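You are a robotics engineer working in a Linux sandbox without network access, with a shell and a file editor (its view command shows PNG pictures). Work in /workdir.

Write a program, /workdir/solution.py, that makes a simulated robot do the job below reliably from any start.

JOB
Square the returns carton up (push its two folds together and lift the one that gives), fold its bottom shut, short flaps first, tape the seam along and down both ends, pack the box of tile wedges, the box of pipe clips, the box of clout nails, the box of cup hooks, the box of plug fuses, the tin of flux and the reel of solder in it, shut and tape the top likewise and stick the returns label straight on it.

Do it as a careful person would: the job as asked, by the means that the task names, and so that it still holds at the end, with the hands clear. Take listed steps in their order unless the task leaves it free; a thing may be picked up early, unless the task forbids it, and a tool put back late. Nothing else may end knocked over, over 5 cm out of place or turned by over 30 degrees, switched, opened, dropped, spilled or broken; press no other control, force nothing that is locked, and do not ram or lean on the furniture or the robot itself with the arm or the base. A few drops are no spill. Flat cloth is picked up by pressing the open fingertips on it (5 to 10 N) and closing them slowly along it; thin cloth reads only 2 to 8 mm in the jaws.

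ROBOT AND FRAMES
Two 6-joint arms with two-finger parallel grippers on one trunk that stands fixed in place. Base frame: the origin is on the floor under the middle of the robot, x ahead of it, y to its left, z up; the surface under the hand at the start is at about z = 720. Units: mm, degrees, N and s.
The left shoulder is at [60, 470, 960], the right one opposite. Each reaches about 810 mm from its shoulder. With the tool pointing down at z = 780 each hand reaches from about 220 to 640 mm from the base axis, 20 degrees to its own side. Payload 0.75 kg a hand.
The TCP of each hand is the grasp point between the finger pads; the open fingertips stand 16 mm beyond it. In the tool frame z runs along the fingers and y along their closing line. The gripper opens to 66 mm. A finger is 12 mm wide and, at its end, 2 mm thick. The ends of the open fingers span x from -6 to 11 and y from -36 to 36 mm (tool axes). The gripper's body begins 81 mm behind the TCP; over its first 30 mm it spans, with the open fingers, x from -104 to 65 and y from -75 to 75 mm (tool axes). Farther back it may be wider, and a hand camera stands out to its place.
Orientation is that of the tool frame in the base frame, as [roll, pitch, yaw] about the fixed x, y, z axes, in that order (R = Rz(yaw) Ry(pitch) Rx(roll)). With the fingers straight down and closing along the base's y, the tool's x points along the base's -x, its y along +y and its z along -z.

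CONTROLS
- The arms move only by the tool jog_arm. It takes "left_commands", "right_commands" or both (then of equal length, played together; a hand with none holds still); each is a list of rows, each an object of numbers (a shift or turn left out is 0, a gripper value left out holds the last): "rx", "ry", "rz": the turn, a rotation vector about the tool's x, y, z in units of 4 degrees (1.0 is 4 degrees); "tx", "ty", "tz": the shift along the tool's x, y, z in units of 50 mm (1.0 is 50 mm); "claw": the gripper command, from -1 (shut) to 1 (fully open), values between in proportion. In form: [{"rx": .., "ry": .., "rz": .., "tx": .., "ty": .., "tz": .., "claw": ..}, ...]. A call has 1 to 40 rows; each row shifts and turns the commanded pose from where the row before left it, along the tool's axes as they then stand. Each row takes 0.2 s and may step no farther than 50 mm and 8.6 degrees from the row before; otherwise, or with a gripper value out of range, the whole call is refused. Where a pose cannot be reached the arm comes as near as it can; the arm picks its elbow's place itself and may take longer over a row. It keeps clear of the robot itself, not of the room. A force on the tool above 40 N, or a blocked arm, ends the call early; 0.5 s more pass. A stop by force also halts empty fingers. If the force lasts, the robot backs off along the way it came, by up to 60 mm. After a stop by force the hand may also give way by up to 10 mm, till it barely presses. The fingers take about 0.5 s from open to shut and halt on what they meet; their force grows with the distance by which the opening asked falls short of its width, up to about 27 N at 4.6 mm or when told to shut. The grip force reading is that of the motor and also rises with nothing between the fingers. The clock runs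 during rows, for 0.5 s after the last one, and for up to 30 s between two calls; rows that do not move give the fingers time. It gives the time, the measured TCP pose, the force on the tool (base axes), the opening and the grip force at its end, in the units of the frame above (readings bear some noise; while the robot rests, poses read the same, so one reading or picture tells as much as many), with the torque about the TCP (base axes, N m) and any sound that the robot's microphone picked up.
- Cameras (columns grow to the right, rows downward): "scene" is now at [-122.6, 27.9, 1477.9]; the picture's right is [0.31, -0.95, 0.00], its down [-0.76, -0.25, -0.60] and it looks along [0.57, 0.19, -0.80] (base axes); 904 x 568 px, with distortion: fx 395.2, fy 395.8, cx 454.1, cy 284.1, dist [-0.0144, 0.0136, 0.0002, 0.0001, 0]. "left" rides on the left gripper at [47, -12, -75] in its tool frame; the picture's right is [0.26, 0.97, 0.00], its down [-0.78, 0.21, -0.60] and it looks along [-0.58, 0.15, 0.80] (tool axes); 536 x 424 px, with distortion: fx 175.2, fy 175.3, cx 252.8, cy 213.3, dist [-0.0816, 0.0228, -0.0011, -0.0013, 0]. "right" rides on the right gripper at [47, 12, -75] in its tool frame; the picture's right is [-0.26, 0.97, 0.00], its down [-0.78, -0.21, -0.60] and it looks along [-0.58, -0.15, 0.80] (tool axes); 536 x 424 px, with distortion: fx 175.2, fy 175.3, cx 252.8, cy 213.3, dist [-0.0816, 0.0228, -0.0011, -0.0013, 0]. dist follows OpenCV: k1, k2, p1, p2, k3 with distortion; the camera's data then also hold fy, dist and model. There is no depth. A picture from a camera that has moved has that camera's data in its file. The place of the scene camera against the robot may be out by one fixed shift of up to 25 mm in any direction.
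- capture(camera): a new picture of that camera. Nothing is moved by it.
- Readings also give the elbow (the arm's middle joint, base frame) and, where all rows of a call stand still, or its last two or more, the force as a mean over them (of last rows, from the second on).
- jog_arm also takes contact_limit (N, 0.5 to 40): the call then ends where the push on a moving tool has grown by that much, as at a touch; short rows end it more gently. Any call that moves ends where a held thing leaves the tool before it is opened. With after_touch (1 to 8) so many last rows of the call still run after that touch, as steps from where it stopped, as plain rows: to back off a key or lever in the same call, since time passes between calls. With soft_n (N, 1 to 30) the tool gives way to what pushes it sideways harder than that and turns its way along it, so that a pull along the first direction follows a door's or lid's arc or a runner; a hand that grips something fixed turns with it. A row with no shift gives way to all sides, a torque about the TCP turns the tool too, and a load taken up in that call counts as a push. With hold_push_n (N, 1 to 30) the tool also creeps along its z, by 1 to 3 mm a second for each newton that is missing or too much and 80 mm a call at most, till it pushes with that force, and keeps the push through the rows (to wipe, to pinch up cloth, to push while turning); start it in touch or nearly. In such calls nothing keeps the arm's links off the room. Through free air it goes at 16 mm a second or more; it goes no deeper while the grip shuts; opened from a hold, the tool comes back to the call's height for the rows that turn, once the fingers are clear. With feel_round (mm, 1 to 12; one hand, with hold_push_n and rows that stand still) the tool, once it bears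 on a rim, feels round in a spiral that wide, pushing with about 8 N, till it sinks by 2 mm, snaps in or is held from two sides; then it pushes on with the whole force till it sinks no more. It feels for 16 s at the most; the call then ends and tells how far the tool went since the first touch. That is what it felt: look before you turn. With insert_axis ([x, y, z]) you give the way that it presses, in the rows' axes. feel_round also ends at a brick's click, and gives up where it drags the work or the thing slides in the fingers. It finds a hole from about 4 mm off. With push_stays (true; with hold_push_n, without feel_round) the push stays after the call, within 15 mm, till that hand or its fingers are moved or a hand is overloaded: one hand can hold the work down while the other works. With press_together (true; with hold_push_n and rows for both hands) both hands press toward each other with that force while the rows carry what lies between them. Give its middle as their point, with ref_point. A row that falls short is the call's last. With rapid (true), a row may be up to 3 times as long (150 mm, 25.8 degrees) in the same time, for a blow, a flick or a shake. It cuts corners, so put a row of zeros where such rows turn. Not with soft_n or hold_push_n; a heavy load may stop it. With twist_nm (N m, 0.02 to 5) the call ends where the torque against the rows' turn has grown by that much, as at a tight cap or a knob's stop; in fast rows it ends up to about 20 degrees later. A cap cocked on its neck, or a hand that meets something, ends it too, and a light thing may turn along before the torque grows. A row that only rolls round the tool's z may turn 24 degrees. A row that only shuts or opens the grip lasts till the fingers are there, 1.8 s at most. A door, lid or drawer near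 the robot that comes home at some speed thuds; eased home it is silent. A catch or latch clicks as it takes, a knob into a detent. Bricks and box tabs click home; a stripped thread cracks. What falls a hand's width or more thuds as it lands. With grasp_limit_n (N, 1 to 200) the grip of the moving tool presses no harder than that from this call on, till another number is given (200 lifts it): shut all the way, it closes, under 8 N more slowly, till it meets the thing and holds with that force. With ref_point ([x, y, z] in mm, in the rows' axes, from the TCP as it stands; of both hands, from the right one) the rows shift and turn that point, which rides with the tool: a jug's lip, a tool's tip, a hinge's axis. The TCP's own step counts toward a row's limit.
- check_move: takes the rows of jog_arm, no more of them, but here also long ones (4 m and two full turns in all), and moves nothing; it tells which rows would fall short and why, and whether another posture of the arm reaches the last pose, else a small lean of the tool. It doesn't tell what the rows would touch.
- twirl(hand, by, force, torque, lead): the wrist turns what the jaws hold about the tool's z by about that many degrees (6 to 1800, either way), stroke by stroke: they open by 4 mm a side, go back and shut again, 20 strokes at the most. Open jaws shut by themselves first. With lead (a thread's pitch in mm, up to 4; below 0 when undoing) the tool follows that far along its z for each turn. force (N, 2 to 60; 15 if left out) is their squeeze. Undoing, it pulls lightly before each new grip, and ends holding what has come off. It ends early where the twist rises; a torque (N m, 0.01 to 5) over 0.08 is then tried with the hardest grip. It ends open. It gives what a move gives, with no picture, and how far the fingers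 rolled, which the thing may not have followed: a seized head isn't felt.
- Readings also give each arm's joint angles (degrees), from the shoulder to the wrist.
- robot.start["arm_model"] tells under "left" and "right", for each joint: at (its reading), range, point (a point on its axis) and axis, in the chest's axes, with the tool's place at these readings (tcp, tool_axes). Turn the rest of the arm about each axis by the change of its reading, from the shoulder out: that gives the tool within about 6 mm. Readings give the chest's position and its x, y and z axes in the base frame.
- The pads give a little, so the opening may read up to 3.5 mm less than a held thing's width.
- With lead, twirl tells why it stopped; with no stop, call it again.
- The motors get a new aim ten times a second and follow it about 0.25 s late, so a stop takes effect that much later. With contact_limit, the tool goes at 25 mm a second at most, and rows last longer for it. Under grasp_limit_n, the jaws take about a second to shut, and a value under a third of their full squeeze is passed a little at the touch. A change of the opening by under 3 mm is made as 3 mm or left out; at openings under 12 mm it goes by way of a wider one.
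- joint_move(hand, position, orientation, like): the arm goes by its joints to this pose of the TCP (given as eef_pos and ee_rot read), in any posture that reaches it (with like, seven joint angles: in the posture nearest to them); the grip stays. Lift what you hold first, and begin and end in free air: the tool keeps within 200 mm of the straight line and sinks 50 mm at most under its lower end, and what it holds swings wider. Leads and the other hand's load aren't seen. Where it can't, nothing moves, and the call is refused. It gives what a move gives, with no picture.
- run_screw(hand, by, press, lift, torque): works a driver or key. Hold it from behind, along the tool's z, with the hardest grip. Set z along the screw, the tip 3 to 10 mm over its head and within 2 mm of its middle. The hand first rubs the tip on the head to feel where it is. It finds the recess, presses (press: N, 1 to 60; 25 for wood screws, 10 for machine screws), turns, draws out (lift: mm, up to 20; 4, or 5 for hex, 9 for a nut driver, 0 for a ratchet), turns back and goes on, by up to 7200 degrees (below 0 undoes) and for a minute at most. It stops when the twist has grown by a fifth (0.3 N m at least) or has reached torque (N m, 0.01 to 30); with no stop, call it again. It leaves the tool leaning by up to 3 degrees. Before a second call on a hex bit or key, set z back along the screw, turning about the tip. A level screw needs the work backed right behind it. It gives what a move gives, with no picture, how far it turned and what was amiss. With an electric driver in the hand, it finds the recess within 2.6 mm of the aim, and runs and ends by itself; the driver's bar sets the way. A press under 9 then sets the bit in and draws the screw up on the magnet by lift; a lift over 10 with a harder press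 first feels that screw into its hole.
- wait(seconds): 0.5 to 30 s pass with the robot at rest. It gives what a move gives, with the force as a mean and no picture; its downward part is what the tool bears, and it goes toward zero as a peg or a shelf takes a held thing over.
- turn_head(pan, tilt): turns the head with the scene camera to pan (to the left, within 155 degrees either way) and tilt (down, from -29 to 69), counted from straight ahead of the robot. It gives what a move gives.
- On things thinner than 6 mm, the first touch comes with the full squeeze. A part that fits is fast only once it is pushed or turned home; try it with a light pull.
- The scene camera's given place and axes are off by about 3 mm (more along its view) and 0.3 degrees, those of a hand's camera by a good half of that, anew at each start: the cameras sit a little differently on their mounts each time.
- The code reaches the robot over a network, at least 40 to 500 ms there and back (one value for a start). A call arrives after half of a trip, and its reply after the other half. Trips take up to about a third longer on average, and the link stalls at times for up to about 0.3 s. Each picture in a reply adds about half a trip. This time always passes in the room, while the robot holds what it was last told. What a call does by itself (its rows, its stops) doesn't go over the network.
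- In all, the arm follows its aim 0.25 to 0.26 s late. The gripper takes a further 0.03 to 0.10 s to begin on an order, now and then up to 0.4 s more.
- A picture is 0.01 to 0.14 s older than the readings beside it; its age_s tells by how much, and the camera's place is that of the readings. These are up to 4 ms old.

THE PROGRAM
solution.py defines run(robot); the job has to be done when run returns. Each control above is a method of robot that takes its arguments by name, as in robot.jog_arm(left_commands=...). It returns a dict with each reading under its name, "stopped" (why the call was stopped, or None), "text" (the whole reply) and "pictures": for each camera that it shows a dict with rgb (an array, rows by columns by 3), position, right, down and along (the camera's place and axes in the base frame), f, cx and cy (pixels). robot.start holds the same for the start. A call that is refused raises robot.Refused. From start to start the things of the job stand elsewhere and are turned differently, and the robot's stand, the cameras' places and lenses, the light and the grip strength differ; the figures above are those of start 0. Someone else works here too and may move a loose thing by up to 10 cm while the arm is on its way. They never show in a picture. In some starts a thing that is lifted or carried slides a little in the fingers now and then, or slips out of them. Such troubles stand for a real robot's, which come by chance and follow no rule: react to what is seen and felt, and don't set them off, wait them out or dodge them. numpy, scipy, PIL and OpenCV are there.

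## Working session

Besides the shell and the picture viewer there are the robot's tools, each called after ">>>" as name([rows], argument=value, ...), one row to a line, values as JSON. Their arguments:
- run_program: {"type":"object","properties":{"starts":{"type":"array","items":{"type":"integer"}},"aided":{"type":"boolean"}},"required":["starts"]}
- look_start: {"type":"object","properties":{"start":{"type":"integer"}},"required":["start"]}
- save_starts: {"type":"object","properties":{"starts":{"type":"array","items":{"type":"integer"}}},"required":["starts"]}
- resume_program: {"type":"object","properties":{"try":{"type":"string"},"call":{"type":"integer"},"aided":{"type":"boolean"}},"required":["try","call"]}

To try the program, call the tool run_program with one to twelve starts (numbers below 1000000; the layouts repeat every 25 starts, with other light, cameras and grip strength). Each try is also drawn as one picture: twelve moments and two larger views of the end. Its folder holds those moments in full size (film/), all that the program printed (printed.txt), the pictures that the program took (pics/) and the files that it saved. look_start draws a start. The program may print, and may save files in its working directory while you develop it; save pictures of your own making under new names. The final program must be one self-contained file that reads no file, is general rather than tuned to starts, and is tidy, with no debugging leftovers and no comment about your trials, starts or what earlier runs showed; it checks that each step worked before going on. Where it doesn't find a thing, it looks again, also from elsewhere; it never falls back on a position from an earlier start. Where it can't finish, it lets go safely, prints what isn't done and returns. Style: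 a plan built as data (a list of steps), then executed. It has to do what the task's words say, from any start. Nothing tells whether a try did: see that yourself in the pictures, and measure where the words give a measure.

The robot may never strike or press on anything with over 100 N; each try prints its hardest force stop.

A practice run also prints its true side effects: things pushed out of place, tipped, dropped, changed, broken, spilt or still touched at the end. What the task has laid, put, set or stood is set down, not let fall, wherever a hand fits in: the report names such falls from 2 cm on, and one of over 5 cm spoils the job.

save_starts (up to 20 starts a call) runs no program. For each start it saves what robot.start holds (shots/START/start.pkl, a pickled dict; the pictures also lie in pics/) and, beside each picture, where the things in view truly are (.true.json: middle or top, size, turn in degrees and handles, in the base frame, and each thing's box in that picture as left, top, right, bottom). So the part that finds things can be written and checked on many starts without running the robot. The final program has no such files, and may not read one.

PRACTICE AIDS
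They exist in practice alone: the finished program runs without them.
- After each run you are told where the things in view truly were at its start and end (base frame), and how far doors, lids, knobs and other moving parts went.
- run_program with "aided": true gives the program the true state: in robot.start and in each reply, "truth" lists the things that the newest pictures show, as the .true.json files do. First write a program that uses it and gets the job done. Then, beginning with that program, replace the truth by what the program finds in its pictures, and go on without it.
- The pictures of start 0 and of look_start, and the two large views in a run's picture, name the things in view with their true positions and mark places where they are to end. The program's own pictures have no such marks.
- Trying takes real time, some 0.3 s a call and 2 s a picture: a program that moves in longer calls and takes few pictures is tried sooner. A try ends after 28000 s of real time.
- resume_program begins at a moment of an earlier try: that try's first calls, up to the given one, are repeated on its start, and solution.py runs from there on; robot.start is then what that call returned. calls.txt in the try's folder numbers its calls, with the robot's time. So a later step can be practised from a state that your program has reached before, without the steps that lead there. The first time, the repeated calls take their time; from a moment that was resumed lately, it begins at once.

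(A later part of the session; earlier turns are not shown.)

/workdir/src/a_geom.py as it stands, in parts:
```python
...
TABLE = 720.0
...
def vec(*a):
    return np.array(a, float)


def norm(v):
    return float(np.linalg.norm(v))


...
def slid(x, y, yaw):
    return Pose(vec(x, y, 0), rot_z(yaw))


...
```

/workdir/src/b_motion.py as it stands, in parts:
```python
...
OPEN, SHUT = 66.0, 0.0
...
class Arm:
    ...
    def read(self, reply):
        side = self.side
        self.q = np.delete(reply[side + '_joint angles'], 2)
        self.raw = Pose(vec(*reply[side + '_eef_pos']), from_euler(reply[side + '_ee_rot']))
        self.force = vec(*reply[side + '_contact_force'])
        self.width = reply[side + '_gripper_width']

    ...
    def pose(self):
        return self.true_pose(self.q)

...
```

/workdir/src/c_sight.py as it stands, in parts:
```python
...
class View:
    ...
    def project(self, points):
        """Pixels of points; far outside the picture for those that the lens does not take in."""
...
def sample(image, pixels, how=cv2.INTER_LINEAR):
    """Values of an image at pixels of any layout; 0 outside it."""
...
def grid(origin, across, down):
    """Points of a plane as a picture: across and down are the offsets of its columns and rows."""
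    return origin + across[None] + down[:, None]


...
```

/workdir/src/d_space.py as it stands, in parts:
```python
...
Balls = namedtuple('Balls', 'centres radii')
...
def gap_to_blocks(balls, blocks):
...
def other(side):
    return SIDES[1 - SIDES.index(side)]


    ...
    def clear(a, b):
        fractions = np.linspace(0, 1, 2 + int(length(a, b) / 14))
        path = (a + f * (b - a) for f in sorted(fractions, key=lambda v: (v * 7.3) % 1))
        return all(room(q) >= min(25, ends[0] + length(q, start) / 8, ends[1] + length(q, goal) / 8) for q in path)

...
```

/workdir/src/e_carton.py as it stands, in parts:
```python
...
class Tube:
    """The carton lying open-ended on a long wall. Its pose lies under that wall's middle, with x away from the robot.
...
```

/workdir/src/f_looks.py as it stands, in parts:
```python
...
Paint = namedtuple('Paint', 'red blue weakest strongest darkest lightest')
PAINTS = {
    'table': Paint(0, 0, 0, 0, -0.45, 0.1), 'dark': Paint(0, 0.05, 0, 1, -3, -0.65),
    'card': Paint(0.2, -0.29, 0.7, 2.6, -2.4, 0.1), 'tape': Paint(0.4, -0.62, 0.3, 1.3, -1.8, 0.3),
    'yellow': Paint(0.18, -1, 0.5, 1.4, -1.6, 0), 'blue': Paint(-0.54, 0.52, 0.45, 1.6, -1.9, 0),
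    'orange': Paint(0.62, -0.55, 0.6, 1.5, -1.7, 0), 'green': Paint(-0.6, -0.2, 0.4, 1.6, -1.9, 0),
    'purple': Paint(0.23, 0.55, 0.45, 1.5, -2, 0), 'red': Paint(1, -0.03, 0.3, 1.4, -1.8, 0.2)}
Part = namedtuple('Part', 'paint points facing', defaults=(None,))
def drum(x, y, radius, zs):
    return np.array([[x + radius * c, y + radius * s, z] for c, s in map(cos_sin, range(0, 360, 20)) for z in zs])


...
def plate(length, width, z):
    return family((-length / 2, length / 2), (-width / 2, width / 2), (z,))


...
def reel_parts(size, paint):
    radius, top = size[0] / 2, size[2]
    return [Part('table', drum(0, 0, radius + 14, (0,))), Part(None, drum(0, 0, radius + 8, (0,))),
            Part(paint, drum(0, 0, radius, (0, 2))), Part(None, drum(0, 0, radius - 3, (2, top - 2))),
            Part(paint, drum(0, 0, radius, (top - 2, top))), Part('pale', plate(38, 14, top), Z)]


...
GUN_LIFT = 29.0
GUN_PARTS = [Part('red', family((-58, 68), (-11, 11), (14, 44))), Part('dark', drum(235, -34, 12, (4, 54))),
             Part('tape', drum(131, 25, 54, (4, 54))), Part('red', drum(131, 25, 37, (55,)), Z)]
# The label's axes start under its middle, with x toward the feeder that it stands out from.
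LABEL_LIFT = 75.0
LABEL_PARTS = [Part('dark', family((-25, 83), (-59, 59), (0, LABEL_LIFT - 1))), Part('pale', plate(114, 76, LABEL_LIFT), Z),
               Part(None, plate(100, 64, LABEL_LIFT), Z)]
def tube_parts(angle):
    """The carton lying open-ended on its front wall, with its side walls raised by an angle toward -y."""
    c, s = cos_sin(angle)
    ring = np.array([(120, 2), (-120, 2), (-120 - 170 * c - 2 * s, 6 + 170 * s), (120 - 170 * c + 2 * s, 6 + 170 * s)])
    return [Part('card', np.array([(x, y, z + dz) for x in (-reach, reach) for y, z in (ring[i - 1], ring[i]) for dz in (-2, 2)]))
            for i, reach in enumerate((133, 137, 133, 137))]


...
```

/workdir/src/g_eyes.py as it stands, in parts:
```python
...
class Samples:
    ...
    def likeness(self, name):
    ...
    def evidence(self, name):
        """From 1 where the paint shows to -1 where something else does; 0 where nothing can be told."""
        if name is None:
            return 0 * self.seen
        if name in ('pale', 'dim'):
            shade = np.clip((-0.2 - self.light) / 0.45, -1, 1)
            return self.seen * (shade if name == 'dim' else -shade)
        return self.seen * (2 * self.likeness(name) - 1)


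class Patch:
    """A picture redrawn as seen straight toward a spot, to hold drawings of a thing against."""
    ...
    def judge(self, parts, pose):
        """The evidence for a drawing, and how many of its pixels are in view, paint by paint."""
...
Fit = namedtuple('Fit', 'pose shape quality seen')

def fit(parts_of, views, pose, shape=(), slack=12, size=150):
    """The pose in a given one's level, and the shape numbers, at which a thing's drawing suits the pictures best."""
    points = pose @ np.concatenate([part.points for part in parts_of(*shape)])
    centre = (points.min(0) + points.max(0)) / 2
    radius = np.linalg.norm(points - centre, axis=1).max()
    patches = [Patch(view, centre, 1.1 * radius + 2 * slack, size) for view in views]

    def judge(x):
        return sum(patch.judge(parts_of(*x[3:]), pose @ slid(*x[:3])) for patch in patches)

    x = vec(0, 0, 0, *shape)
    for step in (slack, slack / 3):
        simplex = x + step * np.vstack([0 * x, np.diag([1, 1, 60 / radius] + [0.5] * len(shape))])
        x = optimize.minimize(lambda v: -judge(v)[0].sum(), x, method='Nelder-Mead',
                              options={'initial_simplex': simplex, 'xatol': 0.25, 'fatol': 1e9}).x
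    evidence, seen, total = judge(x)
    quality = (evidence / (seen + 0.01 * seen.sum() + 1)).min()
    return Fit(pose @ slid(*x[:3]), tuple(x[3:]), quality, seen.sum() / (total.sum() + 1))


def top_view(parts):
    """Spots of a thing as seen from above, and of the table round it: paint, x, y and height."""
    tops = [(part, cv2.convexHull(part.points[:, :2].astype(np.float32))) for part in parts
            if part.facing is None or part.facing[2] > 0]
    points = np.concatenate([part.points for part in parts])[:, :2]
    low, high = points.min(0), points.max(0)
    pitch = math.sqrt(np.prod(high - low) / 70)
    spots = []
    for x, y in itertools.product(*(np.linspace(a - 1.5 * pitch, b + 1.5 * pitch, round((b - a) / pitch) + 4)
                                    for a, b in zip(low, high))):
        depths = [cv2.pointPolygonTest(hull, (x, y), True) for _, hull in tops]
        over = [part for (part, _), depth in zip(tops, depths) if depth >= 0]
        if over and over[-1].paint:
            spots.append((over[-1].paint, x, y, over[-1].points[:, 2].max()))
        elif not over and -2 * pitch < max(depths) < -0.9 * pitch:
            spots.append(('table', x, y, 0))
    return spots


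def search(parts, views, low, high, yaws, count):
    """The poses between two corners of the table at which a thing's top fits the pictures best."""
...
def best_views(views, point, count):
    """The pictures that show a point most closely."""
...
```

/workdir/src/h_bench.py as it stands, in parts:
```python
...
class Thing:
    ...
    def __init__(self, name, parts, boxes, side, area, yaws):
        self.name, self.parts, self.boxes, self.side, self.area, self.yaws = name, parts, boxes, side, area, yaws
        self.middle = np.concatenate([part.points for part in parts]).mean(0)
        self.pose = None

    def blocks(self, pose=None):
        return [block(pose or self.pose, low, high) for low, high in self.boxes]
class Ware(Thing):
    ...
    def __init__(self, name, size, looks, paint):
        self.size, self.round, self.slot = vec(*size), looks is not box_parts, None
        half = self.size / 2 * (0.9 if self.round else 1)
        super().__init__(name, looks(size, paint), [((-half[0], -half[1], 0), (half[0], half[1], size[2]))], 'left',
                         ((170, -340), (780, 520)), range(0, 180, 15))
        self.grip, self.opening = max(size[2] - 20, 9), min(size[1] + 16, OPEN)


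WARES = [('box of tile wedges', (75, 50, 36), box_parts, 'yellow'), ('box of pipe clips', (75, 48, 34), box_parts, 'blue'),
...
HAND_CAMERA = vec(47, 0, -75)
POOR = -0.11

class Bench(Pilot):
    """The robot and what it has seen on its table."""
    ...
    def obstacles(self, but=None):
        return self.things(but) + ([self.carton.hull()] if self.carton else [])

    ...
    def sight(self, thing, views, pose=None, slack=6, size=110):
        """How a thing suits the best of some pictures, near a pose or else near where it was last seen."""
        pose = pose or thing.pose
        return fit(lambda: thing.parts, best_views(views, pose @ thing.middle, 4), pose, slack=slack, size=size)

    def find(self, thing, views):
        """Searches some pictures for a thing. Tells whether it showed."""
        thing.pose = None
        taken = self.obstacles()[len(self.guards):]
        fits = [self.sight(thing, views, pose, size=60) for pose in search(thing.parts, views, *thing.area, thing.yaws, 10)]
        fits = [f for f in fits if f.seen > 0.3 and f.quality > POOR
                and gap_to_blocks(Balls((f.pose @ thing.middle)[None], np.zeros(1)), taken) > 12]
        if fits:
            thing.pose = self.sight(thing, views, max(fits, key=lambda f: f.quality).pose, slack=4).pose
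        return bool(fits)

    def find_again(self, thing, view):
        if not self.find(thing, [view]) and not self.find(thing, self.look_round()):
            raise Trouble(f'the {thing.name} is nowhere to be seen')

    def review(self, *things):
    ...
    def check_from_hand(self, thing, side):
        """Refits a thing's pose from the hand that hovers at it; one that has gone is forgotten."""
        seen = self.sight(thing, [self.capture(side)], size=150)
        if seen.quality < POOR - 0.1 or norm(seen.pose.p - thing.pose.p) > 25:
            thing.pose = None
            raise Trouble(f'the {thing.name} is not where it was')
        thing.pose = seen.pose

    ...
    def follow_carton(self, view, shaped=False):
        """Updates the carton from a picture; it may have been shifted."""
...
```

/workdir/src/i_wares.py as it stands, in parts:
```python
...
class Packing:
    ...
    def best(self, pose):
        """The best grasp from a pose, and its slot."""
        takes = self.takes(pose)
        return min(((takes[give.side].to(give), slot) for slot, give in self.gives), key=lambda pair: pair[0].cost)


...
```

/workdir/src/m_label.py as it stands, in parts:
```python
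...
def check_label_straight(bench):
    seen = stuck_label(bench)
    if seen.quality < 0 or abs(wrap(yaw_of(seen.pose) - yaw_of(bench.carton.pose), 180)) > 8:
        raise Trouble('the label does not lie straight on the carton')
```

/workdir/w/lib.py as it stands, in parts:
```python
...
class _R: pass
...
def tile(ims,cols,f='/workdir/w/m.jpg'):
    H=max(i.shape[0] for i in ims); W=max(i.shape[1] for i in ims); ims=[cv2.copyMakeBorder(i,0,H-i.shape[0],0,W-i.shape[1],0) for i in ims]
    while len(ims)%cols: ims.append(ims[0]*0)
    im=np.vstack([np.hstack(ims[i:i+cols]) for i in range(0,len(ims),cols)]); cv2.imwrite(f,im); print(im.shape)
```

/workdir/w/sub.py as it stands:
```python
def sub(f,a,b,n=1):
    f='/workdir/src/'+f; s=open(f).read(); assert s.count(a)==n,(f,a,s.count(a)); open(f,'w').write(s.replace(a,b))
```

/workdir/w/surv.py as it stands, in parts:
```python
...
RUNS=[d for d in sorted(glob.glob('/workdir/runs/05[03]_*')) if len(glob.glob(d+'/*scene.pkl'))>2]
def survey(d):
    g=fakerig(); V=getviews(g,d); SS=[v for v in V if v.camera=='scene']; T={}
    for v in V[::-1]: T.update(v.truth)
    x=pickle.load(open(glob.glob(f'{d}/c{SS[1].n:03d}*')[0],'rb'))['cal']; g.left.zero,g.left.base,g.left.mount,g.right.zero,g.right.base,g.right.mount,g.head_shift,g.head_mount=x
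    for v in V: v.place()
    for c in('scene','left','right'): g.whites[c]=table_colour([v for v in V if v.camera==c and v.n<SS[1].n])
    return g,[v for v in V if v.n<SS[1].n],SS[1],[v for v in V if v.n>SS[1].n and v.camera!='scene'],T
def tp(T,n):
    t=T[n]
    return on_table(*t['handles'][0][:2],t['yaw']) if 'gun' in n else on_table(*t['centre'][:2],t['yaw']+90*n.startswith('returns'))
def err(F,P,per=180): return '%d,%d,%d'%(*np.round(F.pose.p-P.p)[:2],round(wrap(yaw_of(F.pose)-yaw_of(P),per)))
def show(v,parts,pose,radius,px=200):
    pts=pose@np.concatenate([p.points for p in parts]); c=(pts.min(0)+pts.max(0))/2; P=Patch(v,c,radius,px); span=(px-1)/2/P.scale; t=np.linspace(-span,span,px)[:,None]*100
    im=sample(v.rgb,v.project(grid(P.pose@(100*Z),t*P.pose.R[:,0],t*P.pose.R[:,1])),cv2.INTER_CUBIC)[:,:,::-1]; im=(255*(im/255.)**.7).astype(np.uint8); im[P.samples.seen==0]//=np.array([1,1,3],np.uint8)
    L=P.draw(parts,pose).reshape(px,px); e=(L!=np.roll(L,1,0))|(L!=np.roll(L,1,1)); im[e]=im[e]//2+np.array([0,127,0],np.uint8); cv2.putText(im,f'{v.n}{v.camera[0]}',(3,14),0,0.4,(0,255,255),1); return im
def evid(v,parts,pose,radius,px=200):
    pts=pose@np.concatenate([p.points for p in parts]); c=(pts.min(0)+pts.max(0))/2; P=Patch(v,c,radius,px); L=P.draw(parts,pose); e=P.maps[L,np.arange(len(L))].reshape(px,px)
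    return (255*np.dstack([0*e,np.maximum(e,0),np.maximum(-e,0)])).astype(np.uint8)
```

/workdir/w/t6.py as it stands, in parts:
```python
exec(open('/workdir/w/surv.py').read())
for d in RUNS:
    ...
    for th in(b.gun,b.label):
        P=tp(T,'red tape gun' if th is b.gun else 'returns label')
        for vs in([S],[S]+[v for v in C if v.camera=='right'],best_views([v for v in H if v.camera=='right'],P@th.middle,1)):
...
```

View /workdir/w/m.jpg

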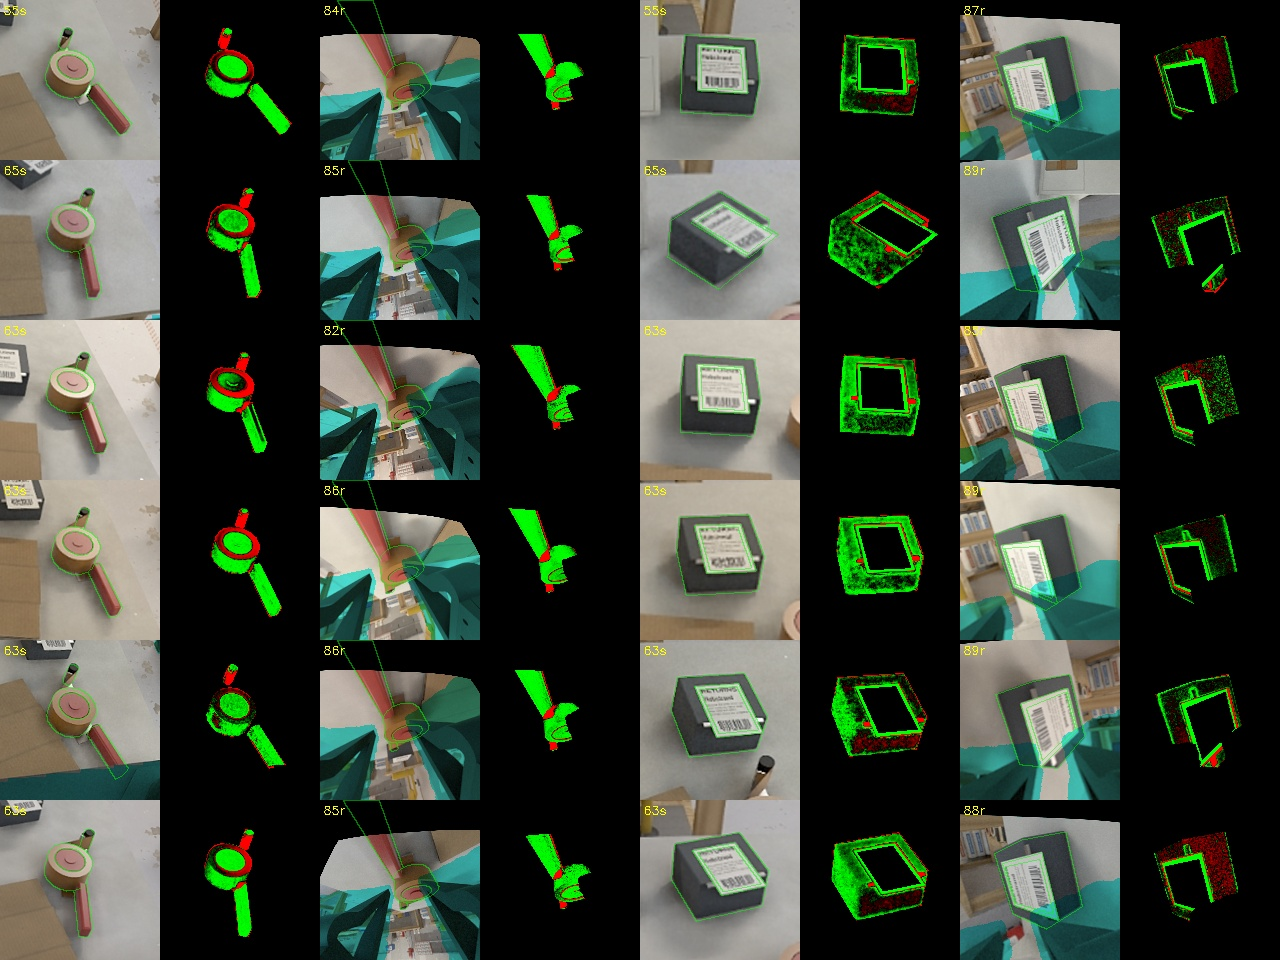

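```bash
cd /workdir; export OMP_NUM_THREADS=1 OPENBLAS_NUM_THREADS=1; python3 - <<'P'
exec(open('/workdir/w/sub.py').read())
sub('f_looks.py',"""Part('dark', drum(235, -34, 12, (4, 54))),
             Part('tape', drum(131, 25, 54, (4, 54))), Part('red', drum(131, 25, 37, (55,)), Z)]""","""Part('dim', drum(235, -34, 11, (4, 54))),
             Part('tape', drum(131, 25, 54, (4, 54))), Part(None, drum(131, 25, 53, (54,))),
             Part('red', drum(131, 25, 37, (55,)))]""")
sub('f_looks.py',"LABEL_PARTS = [Part('dark',","LABEL_PARTS = [Part('dim',")
P
python3 w/t6.py; cat > w/t8.py <<'P'
exec(open('/workdir/w/surv.py').read())
for d in RUNS:
    g,C,S,H,T=survey(d); r=_R(); r.start=g.robot.start; b=Bench(r); out=[]; t=time.process_time()
    b.carton=Tube(search(tube_parts(2),[S],(220,-240),(560,160),range(-40,41,5),1)[0],2); b.follow_carton(S)
    V=[S]+C[1:]
    for th in(b.label,b.gun,*b.wares):
        P=tp(T,'red tape gun' if th is b.gun else th.name)
        for vs in ([S],[v for v in V if v.camera!=other(th.side)]):
            ok=b.find(th,vs); out.append(err(Fit(th.pose,0,0,0),P,1 if getattr(th,'round',0) else 180) if ok else 'NO')
        out[-2:]=['/'.join(out[-2:])]
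    print(d[-7:],*out,'cpu%.0f'%(time.process_time()-t))
P
python3 w/t8.py
```

```text
_start0 | -4,-2,0 q0.53 [0.8, 0.6, 0.7] | -4,-1,-1 q0.53 [0.8, 0.7, 0.6] | -1,1,1 q0.58 [0.7, 0.7, 0.7] | -2,-3,0 q0.71 [0.9, 0.7] | -2,-4,-1 q0.77 [0.9, 0.7] | -4,-4,-1 q0.74 [1.0, 0.7]
      wares scene 0.66/1.0 0.50/1.0 0.59/1.0 0.49/1.0 0.65/1.0 0.84/1.0 0.30/1.0  hover 0.63 0.00 0.54 0.00 0.64 0.65 0.55 carton 0.95
start12 | -3,2,1 q0.49 [0.7, 0.8, 0.5] | 0,1,1 q0.54 [0.7, 0.9, 0.5] | 2,2,1 q0.52 [0.7, 0.7, 0.6] | -4,1,2 q0.77 [0.9, 0.8] | -3,2,1 q0.74 [0.9, 0.7] | -2,1,0 q0.84 [0.9, 0.8]
      wares scene -0.18/1.0 0.44/1.0 0.57/1.0 0.55/1.0 0.52/1.0 0.81/1.0 0.23/1.0  hover 0.57 0.57 0.00 0.00 0.60 0.81 0.46 carton 0.93
start16 | 12,-4,1 q0.46 [0.5, 0.9, 0.5] | 10,-1,1 q0.48 [0.6, 0.8, 0.5] | 16,-1,2 q0.40 [0.8, 0.9, 0.4] | 10,-2,1 q0.83 [0.8, 0.8] | 11,0,1 q0.57 [0.9, 0.5] | 11,0,1 q0.86 [0.9, 0.9]
      wares scene 0.56/1.0 0.48/1.0 0.50/1.0 0.52/1.0 0.64/1.0 0.81/1.0 0.27/1.0  hover 0.65 0.00 0.00 0.00 0.68 0.60 0.43 carton 0.94
start18 | 7,2,1 q0.57 [0.8, 0.7, 0.7] | 6,0,1 q0.53 [0.7, 0.7, 0.6] | 13,4,1 q0.60 [0.8, 0.8, 0.6] | 7,3,0 q0.78 [0.9, 0.8] | 4,4,1 q0.74 [0.8, 0.7] | 7,5,0 q0.85 [0.9, 0.9]
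      wares scene 0.53/1.0 0.00/1.0 0.45/1.0 0.00/1.0 0.52/1.0 0.73/1.0 0.15/1.0  hover 0.53 0.00 0.39 0.17 0.65 0.69 0.36 carton 0.95
start19 | 4,-1,-1 q0.53 [0.7, 0.6, 0.5] | 3,-3,0 q0.58 [0.8, 0.7, 0.6] | 13,4,0 q0.62 [0.8, 0.8, 0.6] | 8,-4,0 q0.80 [0.9, 0.8] | 6,-3,0 q0.78 [0.9, 0.8] | 6,-2,0 q0.84 [0.9, 0.9]
      wares scene 0.67/1.0 0.53/0.5 0.57/1.0 0.54/1.0 0.62/1.0 0.76/1.0 0.39/1.0  hover 0.62 0.00 0.39 0.20 0.00 0.64 0.49 carton 0.90
start21 | -4,-5,0 q0.53 [0.8, 0.9, 0.5] | -4,-5,0 q0.52 [0.8, 0.9, 0.6] | 3,-6,1 q0.58 [0.8, 0.9, 0.6] | -2,-11,0 q0.72 [0.9, 0.7] | -2,-10,1 q0.67 [0.9, 0.7] | -1,-9,-1 q0.85 [1.0, 0.9]
      wares scene 0.60/1.0 0.47/1.0 0.49/1.0 0.46/1.0 0.59/1.0 0.85/1.0 0.23/1.0  hover 0.54 0.00 0.00 0.08 0.67 0.73 0.45 carton 0.95
start23 | -1,-1,0 q0.39 [0.7, 0.5, 0.7] | -3,-3,0 q0.52 [0.8, 0.5, 0.7] | 2,0,1 q0.33 [0.8, 0.5, 0.6] | 0,-6,0 q0.80 [0.9, 0.8] | 0,-5,0 q0.74 [0.9, 0.7] | 1,-4,-1 q0.91 [0.9, 1.0]
      wares scene 0.52/1.0 0.39/1.0 0.00/1.0 0.50/1.0 0.59/1.0 0.85/1.0 0.42/1.0  hover 0.60 0.14 -0.74 0.65 0.69 0.57 0.30 carton 0.94
_start3 | -1,-1,0 q0.46 [0.7, 0.5, 0.7] | -1,-1,0 q0.52 [0.7, 0.6, 0.6] | 7,3,1 q0.36 [0.8, 0.5, 0.7] | 1,-3,0 q0.84 [0.9, 0.8] | 1,-3,1 q0.79 [0.9, 0.8] | 1,-2,0 q0.90 [0.9, 1.0]
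      wares scene 0.61/1.0 0.46/1.0 0.56/1.0 0.56/1.0 0.67/1.0 0.84/1.0 0.30/1.0  hover 0.60 0.00 0.00 0.00 0.75 0.71 0.45 carton 0.95
start30 | 5,2,0 q0.52 [0.6, 0.6, 0.8] | 5,1,0 q0.59 [0.6, 0.7, 0.7] | 6,4,1 q0.52 [0.7, 0.8, 0.6] | 4,2,0 q0.74 [0.9, 0.7] | 3,3,0 q0.79 [0.9, 0.8] | 3,4,0 q0.82 [1.0, 0.8]
      wares scene 0.53/1.0 0.51/1.0 0.25/1.0 0.51/1.0 0.55/1.0 0.84/1.0 0.18/1.0  hover 0.00 0.00 0.00 0.42 0.53 0.74 0.40 carton 0.93
_start0 -2,-2,-1/-3,-3,-1 -3,-2,0/-3,-1,0 2,-3,0/2,-2,0 0,-1,0/0,-1,-1 1,-1,-1/2,-1,0 1,0,0/1,0,0 -1,-3,-1/0,-1,-1 1,-1,0/1,-1,0 0,-2,0/1,-2,0 cpu12
start12 -4,3,2/-3,2,1 -3,3,1/-1,2,1 NO/234,-136,-23 -1,1,-1/-1,0,0 -2,1,-1/-2,2,0 -1,1,-1/-2,0,-1 -1,2,1/-2,2,0 -2,1,0/-2,1,0 -3,1,0/-3,0,0 cpu10
start16 9,-2,1/8,-1,1 12,-3,1/9,-1,1 5,2,0/4,0,0 5,3,0/3,2,-1 5,4,0/4,3,0 3,1,-1/2,1,0 8,2,1/7,0,1 6,1,0/5,0,0 7,3,0/5,3,0 cpu10
start18 7,4,0/5,4,0 7,2,1/6,1,1 4,6,0/2,5,1 0,4,0/-1,4,0 0,5,0/0,5,-1 0,6,-1/0,4,0 1,7,1/0,6,0 3,6,0/2,5,0 0,5,0/0,5,0 cpu11
start19 7,-4,0/6,-2,0 6,-1,0/4,-2,0 9,1,-1/8,0,0 NO/3,1,0 7,1,0/7,0,0 6,1,0/5,0,0 7,0,0/5,-1,0 162,77,0/5,0,0 8,0,0/7,-1,0 cpu11
start21 54,202,73/-3,-10,0 -3,-5,0/-3,-5,0 5,-8,-1/5,-8,-1 4,-4,0/4,-4,-1 4,-4,0/4,-4,0 4,-4,0/3,-4,0 3,-8,-1/3,-9,-1 4,-9,0/4,-9,0 2,-7,0/3,-8,0 cpu11
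start23 0,-5,0/-1,-4,0 -1,-1,0/-3,-3,0 7,0,-1/7,0,1 5,-2,-3/4,-2,-2 401,-458,-39/6,-2,-1 7,-4,0/5,-6,-1 7,-1,1/6,-3,0 8,-4,0/7,-5,0 4,-5,0/3,-5,0 cpu11
_start3 2,-3,1/1,-2,1 1,-1,0/0,-3,1 1,0,0/1,0,0 0,0,-1/-1,0,-1 2,1,0/1,1,-2 -1,0,0/-1,1,0 1,1,0/1,0,-1 0,-1,0/0,-1,0 0,0,0/0,0,0 cpu11
start30 3,2,0/3,3,0 5,1,0/4,1,0 4,4,1/4,4,-1 3,3,0/2,2,1 -361,4,-33/3,2,0 2,3,0/2,2,1 4,2,0/4,2,0 3,3,0/2,3,0 2,2,0/2,2,0 cpu10
```

```bash
cd /workdir; export OMP_NUM_THREADS=1 OPENBLAS_NUM_THREADS=1; cat > w/t9.py <<'P'
exec(open('/workdir/w/surv.py').read())
ims=[]
for st,k in eval(sys.argv[1]):
    d=[d for d in RUNS if d.endswith('start%d'%st)][0]
    g,C,S,H,T=survey(d); r=_R(); r.start=g.robot.start; b=Bench(r); th=(b.label,b.gun,*b.wares)[k]; P=tp(T,'red tape gun' if th is b.gun else th.name)
    b.carton=Tube(search(tube_parts(2),[S],(220,-240),(560,160),range(-40,41,5),1)[0],2); b.follow_carton(S)
    for t in (b.label,b.gun,*b.wares)[:k]: t.pose=tp(T,'red tape gun' if t is b.gun else t.name)
    fits=[b.sight(th,[S],p,size=60) for p in search(th.parts,[S],*th.area,th.yaws,10)]
    print(st,th.name,*['%s q%.2f s%.1f;'%(err(f,P),f.quality,f.seen) for f in fits])
    b.find(th,[S]); rad=130 if k==0 else 65
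    for p in(b.sight(th,[S],P).pose,th.pose or P): ims+=[show(S,th.parts,p,rad,160),evid(S,th.parts,p,rad,160)]
tile(ims,8)
P
python3 w/t9.py "[(12,2),(19,7),(19,3),(21,0),(23,4),(30,4)]"
```

```text
12 box of tile wedges 316,-596,-69 q-0.93 s1.0; -4,2,0 q-0.15 s1.0; 85,-40,52 q-0.95 s1.0; -47,101,-43 q-0.95 s1.0; -140,-32,-34 q-0.93 s1.0; 267,-491,-31 q-0.61 s1.0; 296,-273,69 q-0.97 s1.0; 215,-594,20 q-0.96 s1.0; 296,-343,72 q-0.97 s1.0; -240,83,-16 q-0.69 s0.4;
19 tin of flux -22,-26,29 q-0.30 s1.0; 162,77,79 q0.41 s1.0; -105,-218,-6 q0.00 s0.0; -102,-24,-22 q0.00 s0.0; -137,-679,75 q0.00 s0.0; -137,-675,75 q0.00 s0.0; -137,-671,75 q0.00 s0.0; -137,-667,75 q0.00 s0.0; -137,-663,75 q0.00 s0.0; -137,-659,75 q0.00 s0.0;
19 box of pipe clips 277,71,78 q-0.94 s1.0; 424,89,-70 q-0.97 s1.0; 445,-272,-90 q-0.97 s1.0; 444,-200,-85 q-0.97 s1.0; 380,-280,-2 q-0.29 s1.0; 98,40,-37 q-0.94 s1.0; 520,-179,-2 q-0.19 s1.0; 186,53,11 q-0.84 s1.0; 488,-551,-2 q-0.88 s1.0; 125,-44,-76 q-0.95 s1.0;
21 returns label -2,-13,5 q0.40 s1.0; -12,14,-50 q-0.27 s1.0; -69,195,26 q-0.06 s1.0; 47,49,-24 q-0.11 s1.0; 75,88,-66 q-0.11 s1.0; 4,-12,46 q0.04 s1.0; 196,-39,28 q0.09 s1.0; 97,-17,18 q0.04 s1.0; 53,199,72 q0.40 s1.0; -203,-206,37 q-0.32 s1.0;
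23 box of clout nails 350,-574,59 q-0.96 s1.0; 217,4,-1 q-0.60 s1.0; -24,135,-45 q-0.94 s1.0; 401,-461,-34 q0.00 s1.0; -95,33,31 q-0.85 s1.0; 6,0,-2 q0.00 s1.0; 117,-3,-80 q-0.96 s1.0; 351,-278,62 q-0.97 s1.0; 352,-352,57 q-0.97 s1.0; -57,146,-44 q-0.94 s1.0;
30 box of clout nails 1,6,0 q-0.62 s1.0; -263,-138,-80 q-0.95 s1.0; -269,-1,-12 q-0.80 s1.0; 33,-267,-67 q-0.91 s1.0; -114,-161,-71 q-0.95 s1.0; 177,-428,50 q-0.95 s1.0; 181,-353,58 q-0.95 s1.0; -360,-51,-30 q-0.89 s0.5; 171,-67,72 q-0.97 s1.0; -361,-5,-32 q0.00 s0.5;
(480, 1280, 3)
```

View /workdir/w/m.jpg

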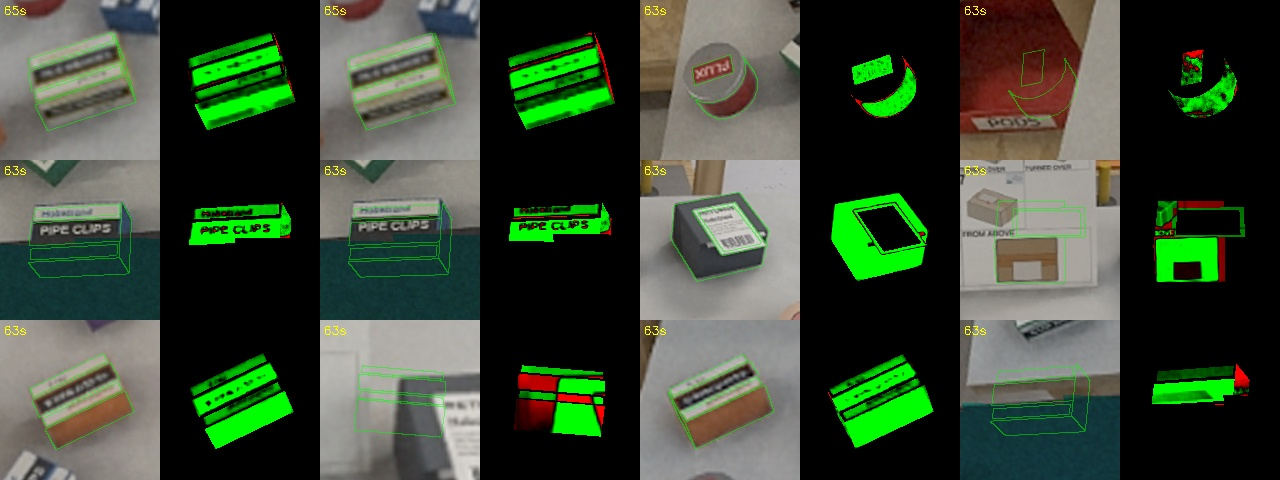

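```bash
cd /workdir; export OMP_NUM_THREADS=1 OPENBLAS_NUM_THREADS=1; cat > w/t10.py <<'P'
exec(open('/workdir/w/surv.py').read())
ims=[]
for st,k in eval(sys.argv[1]):
    d=[d for d in RUNS if d.endswith('start%d'%st)][0]
    g,C,S,H,T=survey(d); r=_R(); r.start=g.robot.start; b=Bench(r); th=(b.label,b.gun,*b.wares)[k]; P=tp(T,'red tape gun' if th is b.gun else th.name)
    V=[v for v in [S]+C[1:] if v.camera!=other(th.side)]
    fits=[b.sight(th,V,p,size=60) for p in search(th.parts,V,*th.area,th.yaws,10)]
    print(st,th.name,*['%s q%.2f s%.1f;'%(err(f,P),f.quality,f.seen) for f in fits])
    p=b.sight(th,V,P).pose; rad=130 if k==0 else 65
    for v in best_views(V,P@th.middle,4): ims+=[show(v,th.parts,p,rad,160),evid(v,th.parts,p,rad,160)]
tile(ims,8)
P
python3 w/t10.py "[(12,2),(3,2),(23,4),(30,4)]"
```

```text
12 box of tile wedges -3,2,0 q-0.31 s1.0; 88,-41,61 q-0.96 s1.0; -49,99,-47 q-0.95 s0.9; 291,-274,48 q-0.97 s1.0; -138,-29,-39 q-0.83 s1.0; 343,-328,-28 q-0.78 s1.0; -39,-6,-3 q-0.10 s1.0; 283,-534,-74 q-0.84 s1.0; -240,57,-22 q-0.39 s0.3; 238,-150,-9 q-0.03 s1.0;
3 box of tile wedges 1,0,-1 q0.61 s0.9; 258,-161,-44 q-0.97 s1.0; -157,6,-28 q-0.90 s0.8; -33,204,11 q-0.95 s1.0; -131,162,61 q-0.87 s0.8; -4,36,3 q-0.33 s1.0; 309,-228,64 q-0.86 s0.9; 238,134,10 q-0.96 s0.9; 260,-24,-31 q-0.96 s1.0; 202,-82,84 q-0.92 s1.0;
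23 box of clout nails 219,3,7 q-0.88 s1.0; 6,-2,0 q-0.06 s1.0; -92,29,32 q-0.87 s0.8; -26,128,-43 q-0.93 s0.5; 343,-284,23 q-0.97 s1.0; 111,-7,-87 q-0.93 s1.0; 235,-169,-30 q-0.90 s1.0; 393,-363,-71 q-0.83 s1.0; 268,-177,-26 q-0.87 s0.9; 334,-106,-42 q-0.83 s1.0;
30 box of clout nails 3,2,0 q0.54 s1.0; -263,-139,-80 q-0.91 s0.9; -268,-1,-13 q-0.80 s0.8; 166,-356,20 q-0.97 s1.0; 230,-435,-59 q-0.62 s1.0; 35,-263,-70 q-0.83 s1.0; -114,-162,-80 q-0.90 s0.9; -5,-127,-47 q-0.75 s1.0; 165,-187,-41 q-0.68 s1.0; 154,-71,72 q-0.97 s1.0;
(640, 1280, 3)
```

View /workdir/w/m.jpg

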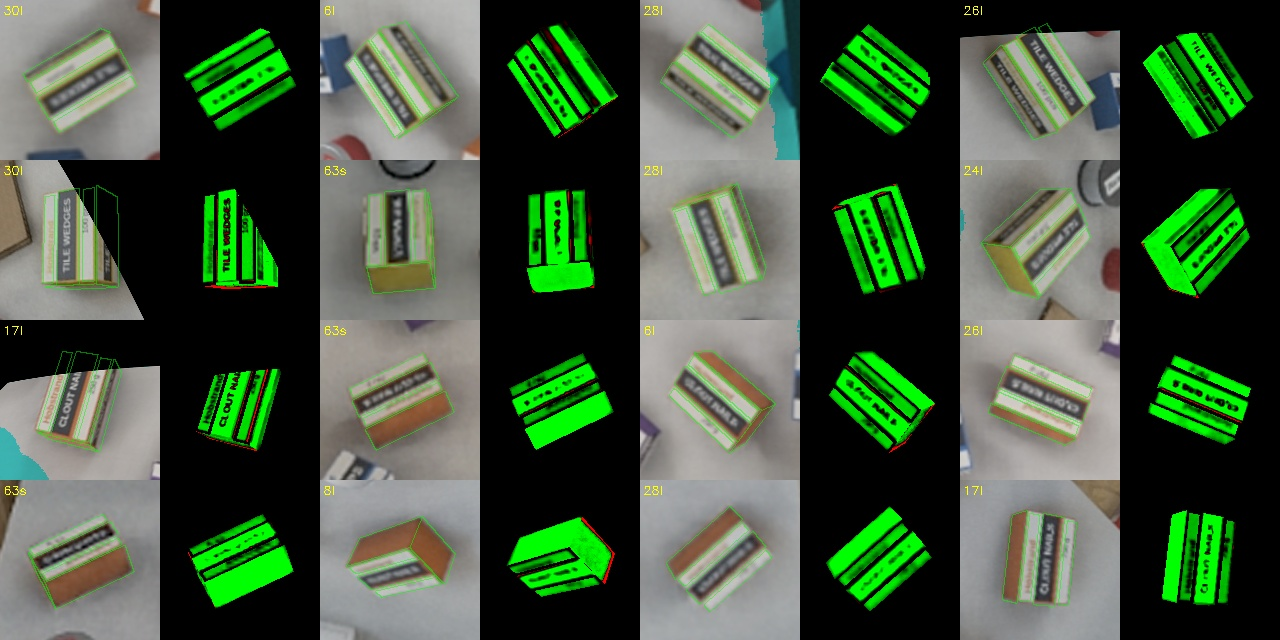

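```bash
cd /workdir; export OMP_NUM_THREADS=1 OPENBLAS_NUM_THREADS=1; cat > w/t11.py <<'P'
exec(open('/workdir/w/surv.py').read())
ims=[]
for d in RUNS:
    g,C,S,H,T=survey(d); k=3.0
    G=grid(vec(900,700,TABLE),-k*np.arange(0,1500/k)[:,None]*Y,-k*np.arange(0,780/k)[:,None]*X)
    im=sample(S.rgb,S.project(G))[:,:,::-1].copy()
    for x in(200,400,600,800): im[int((900-x)/k),::4]=(0,255,255)
    for y in range(-600,601,200): im[::4,int((700-y)/k)]=(0,255,255)
    cv2.putText(im,d[-7:],(3,14),0,0.5,(0,255,255),1); ims.append(cv2.resize(im,None,fx=.85,fy=.85,interpolation=cv2.INTER_AREA))
tile(ims,3)
P
python3 w/t11.py
```

```text
(663, 1275, 3)
```

View /workdir/w/m.jpg

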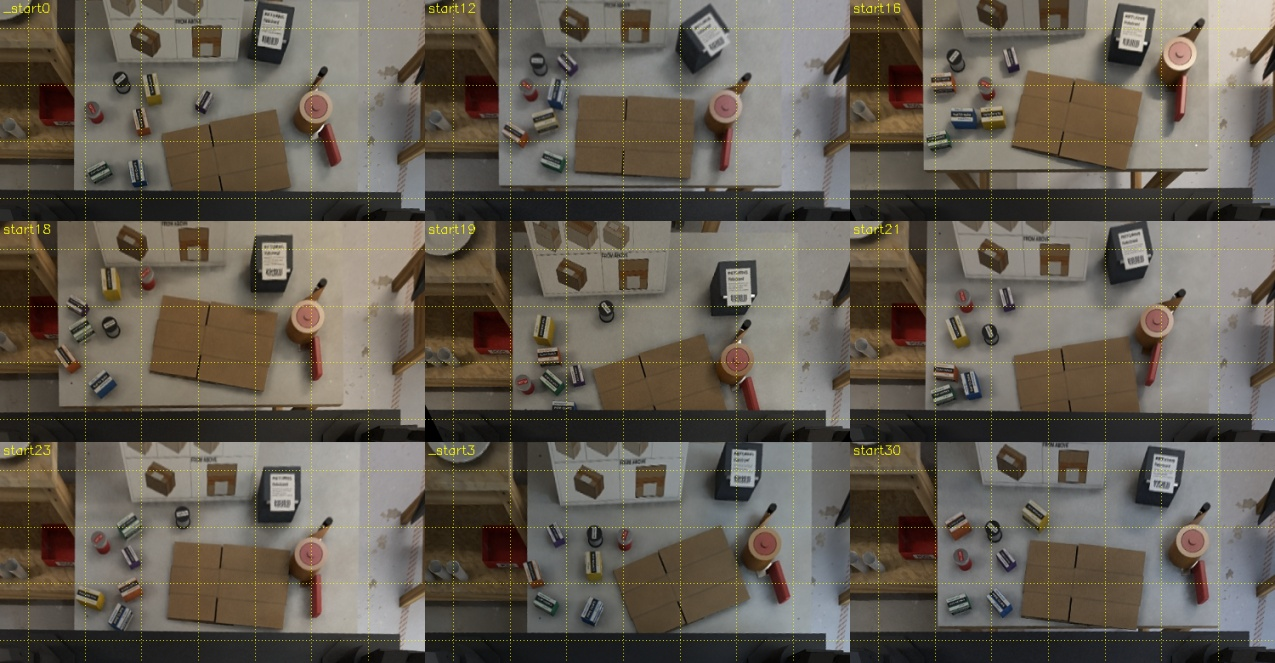

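```bash
cd /workdir; export OMP_NUM_THREADS=1 OPENBLAS_NUM_THREADS=1; python3 - <<'P'
exec(open('/workdir/w/sub.py').read())
sub('f_looks.py',"""'table': Paint(0, 0, 0, 0, -0.45, 0.1), 'dark': Paint(0, 0.05, 0, 1, -3, -0.65),
""","""'table': Paint(0, 0, 0, 0, -0.55, 0.15),
""")
sub('f_looks.py',"LABEL_PARTS = [Part('dim',","LABEL_PARTS = [Part('dark',")
sub('f_looks.py',"""    return [Part('table', drum(0, 0, radius + 14, (0,))), Part(None, drum(0, 0, radius + 8, (0,))),
            Part(paint, drum(0, 0, radius, (0, 2))), Part(None, drum(0, 0, radius - 3, (2, top - 2))),
            Part(paint, drum(0, 0, radius, (top - 2, top))), Part('pale', plate(38, 14, top), Z)]
""","""    return [Part(paint, drum(0, 0, radius, (0, 2))), Part(None, drum(0, 0, radius - 3, (2, top - 2))),
            Part(paint, drum(0, 0, radius, (top - 2, top))), Part('pale', plate(38, 14, top), Z)]


def amid_table(parts):
    \"\"\"A thing's parts with a strip of bare table round them.\"\"\"
    outline = cv2.convexHull(np.concatenate([part.points for part in parts])[:, :2].astype(np.float32))[:, 0]
    feet = np.pad(outline, ((0, 0), (0, 1)))[:, None]
    return [Part(paint, (feet + drum(0, 0, reach, (0,))[::2]).reshape(-1, 3)) for paint, reach in (('table', 22), (None, 9))] + parts
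""")
sub('g_eyes.py',"""        if name in ('pale', 'dim'):
            shade = np.clip((-0.2 - self.light) / 0.45, -1, 1)
            return self.seen * (shade if name == 'dim' else -shade)
        return self.seen * (2 * self.likeness(name) - 1)
""","""        if name in PAINTS:
            return self.seen * (2 * self.likeness(name) - 1)
        shade = (-0.2 - self.light) / 0.45 * (-1 if name == 'pale' else 1)
        if name == 'dark':
            shade = np.minimum(shade, 3.5 - 10 * np.hypot(self.red, self.blue))
        return self.seen * np.clip(shade, -1, 1)
""")
s=open('/workdir/src/g_eyes.py').read()
a=s.index('def fit(parts_of'); b=s.index('def top_view')
s=s[:a]+'''def patches_for(parts, views, pose, slack, size):
    """Patches that take in a thing, and the thing's radius."""
    points = pose @ np.concatenate([part.points for part in parts])
    centre = (points.min(0) + points.max(0)) / 2
    radius = np.linalg.norm(points - centre, axis=1).max()
    return [Patch(view, centre, 1.1 * radius + 2 * slack, size) for view in views], radius


def verdict(patches, parts, pose, shape=()):
    """How well a drawing's worst paint suits some patches; a paint that hardly shows counts for little."""
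    evidence, seen, total = sum(patch.judge(parts, pose) for patch in patches)
    doubt = 0.04 * seen.sum() + 1
    return Fit(pose, tuple(shape), ((evidence + doubt / 2) / (seen + doubt)).min(), seen.sum() / (total.sum() + 1))


def fit(parts_of, views, pose, shape=(), slack=12, size=150):
    """The pose in a given one's level, and the shape numbers, at which a thing's drawing suits the pictures best."""
    patches, radius = patches_for(parts_of(*shape), views, pose, slack, size)

    def misfit(x):
        return -sum(patch.judge(parts_of(*x[3:]), pose @ slid(*x[:3]))[0].sum() for patch in patches)

    x = vec(0, 0, 0, *shape)
    for step in (slack, slack / 3):
        simplex = x + step * np.vstack([0 * x, np.diag([1, 1, 60 / radius] + [0.5] * len(shape))])
        x = optimize.minimize(misfit, x, method='Nelder-Mead', options={'initial_simplex': simplex, 'xatol': 0.25, 'fatol': 1e9}).x
    return verdict(patches, parts_of(*x[3:]), pose @ slid(*x[:3]), x[3:])


'''+s[b:]
open('/workdir/src/g_eyes.py','w').write(s)
P
cat > w/t12.py <<'P'
exec(open('/workdir/w/surv.py').read())
for d in RUNS:
    g,C,S,H,T=survey(d); r=_R(); r.start=g.robot.start; b=Bench(r); out=[]
    for th in(b.label,b.gun,*b.wares):
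        P=tp(T,'red tape gun' if th is b.gun else th.name); V=[v for v in [S]+C[1:] if v.camera!=other(th.side)]; o=[]
        for vs in([S],V):
            f=b.sight(th,vs,P); pr=amid_table(th.parts); pa=patches_for(pr,best_views(vs,f.pose.p,9),f.pose,0,70)[0]; k=verdict(pa,pr,f.pose); e,s,t=sum(p.judge(pr,f.pose) for p in pa)
            o.append('%d,%d%s'%(f.quality*100,k.quality*100,pa[0].names[1+np.argmin(e/(s+1))][0] if k.quality<.3 else ''))
        out.append('/'.join(o))
    print(d[-7:],*out)
P
python3 w/t12.py
```

```text
_start0 70,49/75,39 56,48/54,43 66,60/65,55 51,46/56,52 59,55/60,56 50,46/51,47 65,57/54,51 83,79/71,67 36,30/43,37
start12 75,59/73,54 50,47/55,52 22,26y/44,38 45,43/60,56 57,54/59,54 56,52/61,55 53,49/54,54 80,77/74,71 30,29p/40,33
start16 80,62/57,51 47,33/49,43 59,51/40,38 52,29t/41,41 53,48/35,34 53,50/53,50 64,61/62,53 80,73/68,54 33,29p/33,23p
start18 76,63/72,59 59,48/54,48 54,51/61,56 50,48/44,38 47,42/54,49 49,40/55,50 53,49/56,51 73,61/62,54 26,24p/33,29p
start19 78,39/76,41 54,8t/59,9t 67,45/55,51 53,51/46,44 59,54/48,45 55,51/63,59 62,56/43,39 75,68/74,68 44,42/38,37
start21 70,56/67,48 53,31/53,37 60,57/61,59 48,39/47,44 50,47/53,43 47,43/47,25t 60,55/66,57 84,78/77,72 31,28p/39,35
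start23 77,59/72,41 46,38/54,31 53,52/65,62 41,37/37,33 50,48/32,38 50,48/51,43 59,53/66,59 84,81/76,72 47,42/57,48
_start3 80,9t/76,-2t 51,-7t/55,2t 61,58/63,55 46,45/57,48 57,37/60,52 56,53/52,49 67,61/70,62 83,75/64,56 37,33/40,40
start30 72,35/77,28t 56,30/60,26t 54,52/51,34 52,42/48,45 45,45/57,48 52,46/60,56 55,50/60,50 83,79/74,70 24,24p/31,36
```

```bash
cd /workdir; export OMP_NUM_THREADS=1 OPENBLAS_NUM_THREADS=1; python3 - <<'P'
exec(open('/workdir/w/sub.py').read())
s=open('/workdir/src/h_bench.py').read()
a=s.index("    def find(self, thing"); b=s.index("    def find_again")
s=s[:a]+'''    def find(self, thing, views):
        """Searches some pictures for a thing. Tells whether it showed."""
        thing.pose = None
        taken, fits = self.obstacles()[len(self.guards):], []
        for pose in search(thing.parts, views, *thing.area, thing.yaws, 14):
            if gap_to_blocks(Balls((pose @ thing.middle)[None], np.zeros(1)), taken) > 12:
                pose = self.sight(thing, views, pose, slack=12, size=70).pose
                patches, _ = patches_for(thing.setting, best_views(views, pose.p, 9), pose, 0, 70)
                fits.append(verdict(patches, thing.setting, pose))
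        fits = [f for f in fits if f.seen > 0.3 and f.quality > POOR]
        if fits:
            thing.pose = self.sight(thing, views, max(fits, key=lambda f: f.quality).pose, slack=4).pose
        return bool(fits)

'''+s[b:]
open('/workdir/src/h_bench.py','w').write(s)
sub('h_bench.py',"        self.pose = None\n\n    def blocks","        self.pose, self.setting = None, parts\n\n    def blocks")
sub('h_bench.py',"min(size[1] + 16, OPEN)\n","min(size[1] + 16, OPEN)\n        self.setting = amid_table(self.parts)\n")
sub('h_bench.py',"POOR = -0.11","POOR = 0.12")
sub('h_bench.py',"seen.quality < POOR - 0.1 or","seen.quality < 0 or")
P
cat > w/t8.py <<'P'
exec(open('/workdir/w/surv.py').read())
_v=verdict
def job(d):
    global verdict
    g,C,S,H,T=survey(d); r=_R(); r.start=g.robot.start; b=Bench(r); out=[]; t=time.process_time()
    b.carton=Tube(search(tube_parts(2),[S],(220,-240),(560,160),range(-40,41,5),1)[0],2); b.follow_carton(S)
    V=[S]+C[1:]; log=[]
    def verdict(pa,pr,po,sh=()):
        f=_v(pa,pr,po,sh)
        if pa[0].size==70 and sys._getframe(1).f_code.co_name=='find': log.append(f)
        return f
    for th in(b.label,b.gun,*b.wares):
        P=tp(T,'red tape gun' if th is b.gun else th.name); o=[]
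        for vs in ([S],[v for v in V if v.camera!=other(th.side)]):
            log.clear(); ok=b.find(th,vs); q=[max([f.quality for f in log if f.seen>.3 and (norm(f.pose.p-P.p)<20)==k],default=-1) for k in(True,False)]
            o.append('%d%s%s'%(q[0]*100,'(%d)'%(q[1]*100) if q[1]>-.05 else '','' if ok and norm(th.pose.p-P.p)<14 else '!!'))
        out.append('/'.join(o))
    print(d[-7:],*out,'cpu%.0f'%(time.process_time()-t),flush=True)
import multiprocessing as mp
with mp.Pool(2) as P: P.map(job,RUNS,1)
P
python3 w/t8.py
```

```text
start12 64(13)/59(21) 46/55 23(-2)/40(22) 45/57(-4) 54(-4)/52 50(9)/54 50(39)/53 77/71 28(14)/33(13) cpu15
_start0 66(25)/59(41) 49/48 58(18)/55(6) 45(15)/52 54(13)/57 45(3)/-100!! 60(16)/48 79/67 29(16)/37(13) cpu17
start16 68(8)/52(18) 41/46 51(-3)/42(0) 30(1)/43(7) 53(0)/35 49(2)/50(0) 60(5)/54 73/54 33(29)/23(25)!! cpu16
start18 68(43)/68(10) 56/48 51(45)/57(1) 49(30)/44 42(49)!!/-100!! 40/49 50(46)/52(-2) 61/56 25(25)/28(19) cpu17
start19 74(19)/69(33) 44/-100!! 47(16)/50(21) -100!!/-100(22)!! -100(8)!!/-100!! 53(-3)/59 56(11)/39 -100!!/-100!! 38/35 cpu17
start21 57(13)/56(38) 46/45 57(20)/59 37(-4)/45(-4) 45(16)/45 43(16)/-100!! 56(18)/57 80/72 28(28)!!/36(17) cpu17
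start23 69(14)/61(14) 32/48 50(35)/-100(15)!! 39(16)/32 -100(25)!!/-100!! 47(7)/43 54(15)/59 80/73 42(17)/48(7) cpu17
_start3 75(53)/67(33) 45/48 58(-3)/54 44(16)/52 36(11)/52 55(6)/48 61(7)/64 75/57 35(-1)/41 cpu17
start30 64(50)/60(0) 46/-100!! 49(36)/34 47(39)/48 45(1)/50 49(2)/57 48(13)/51 79/70 21(23)!!/35 cpu16
```

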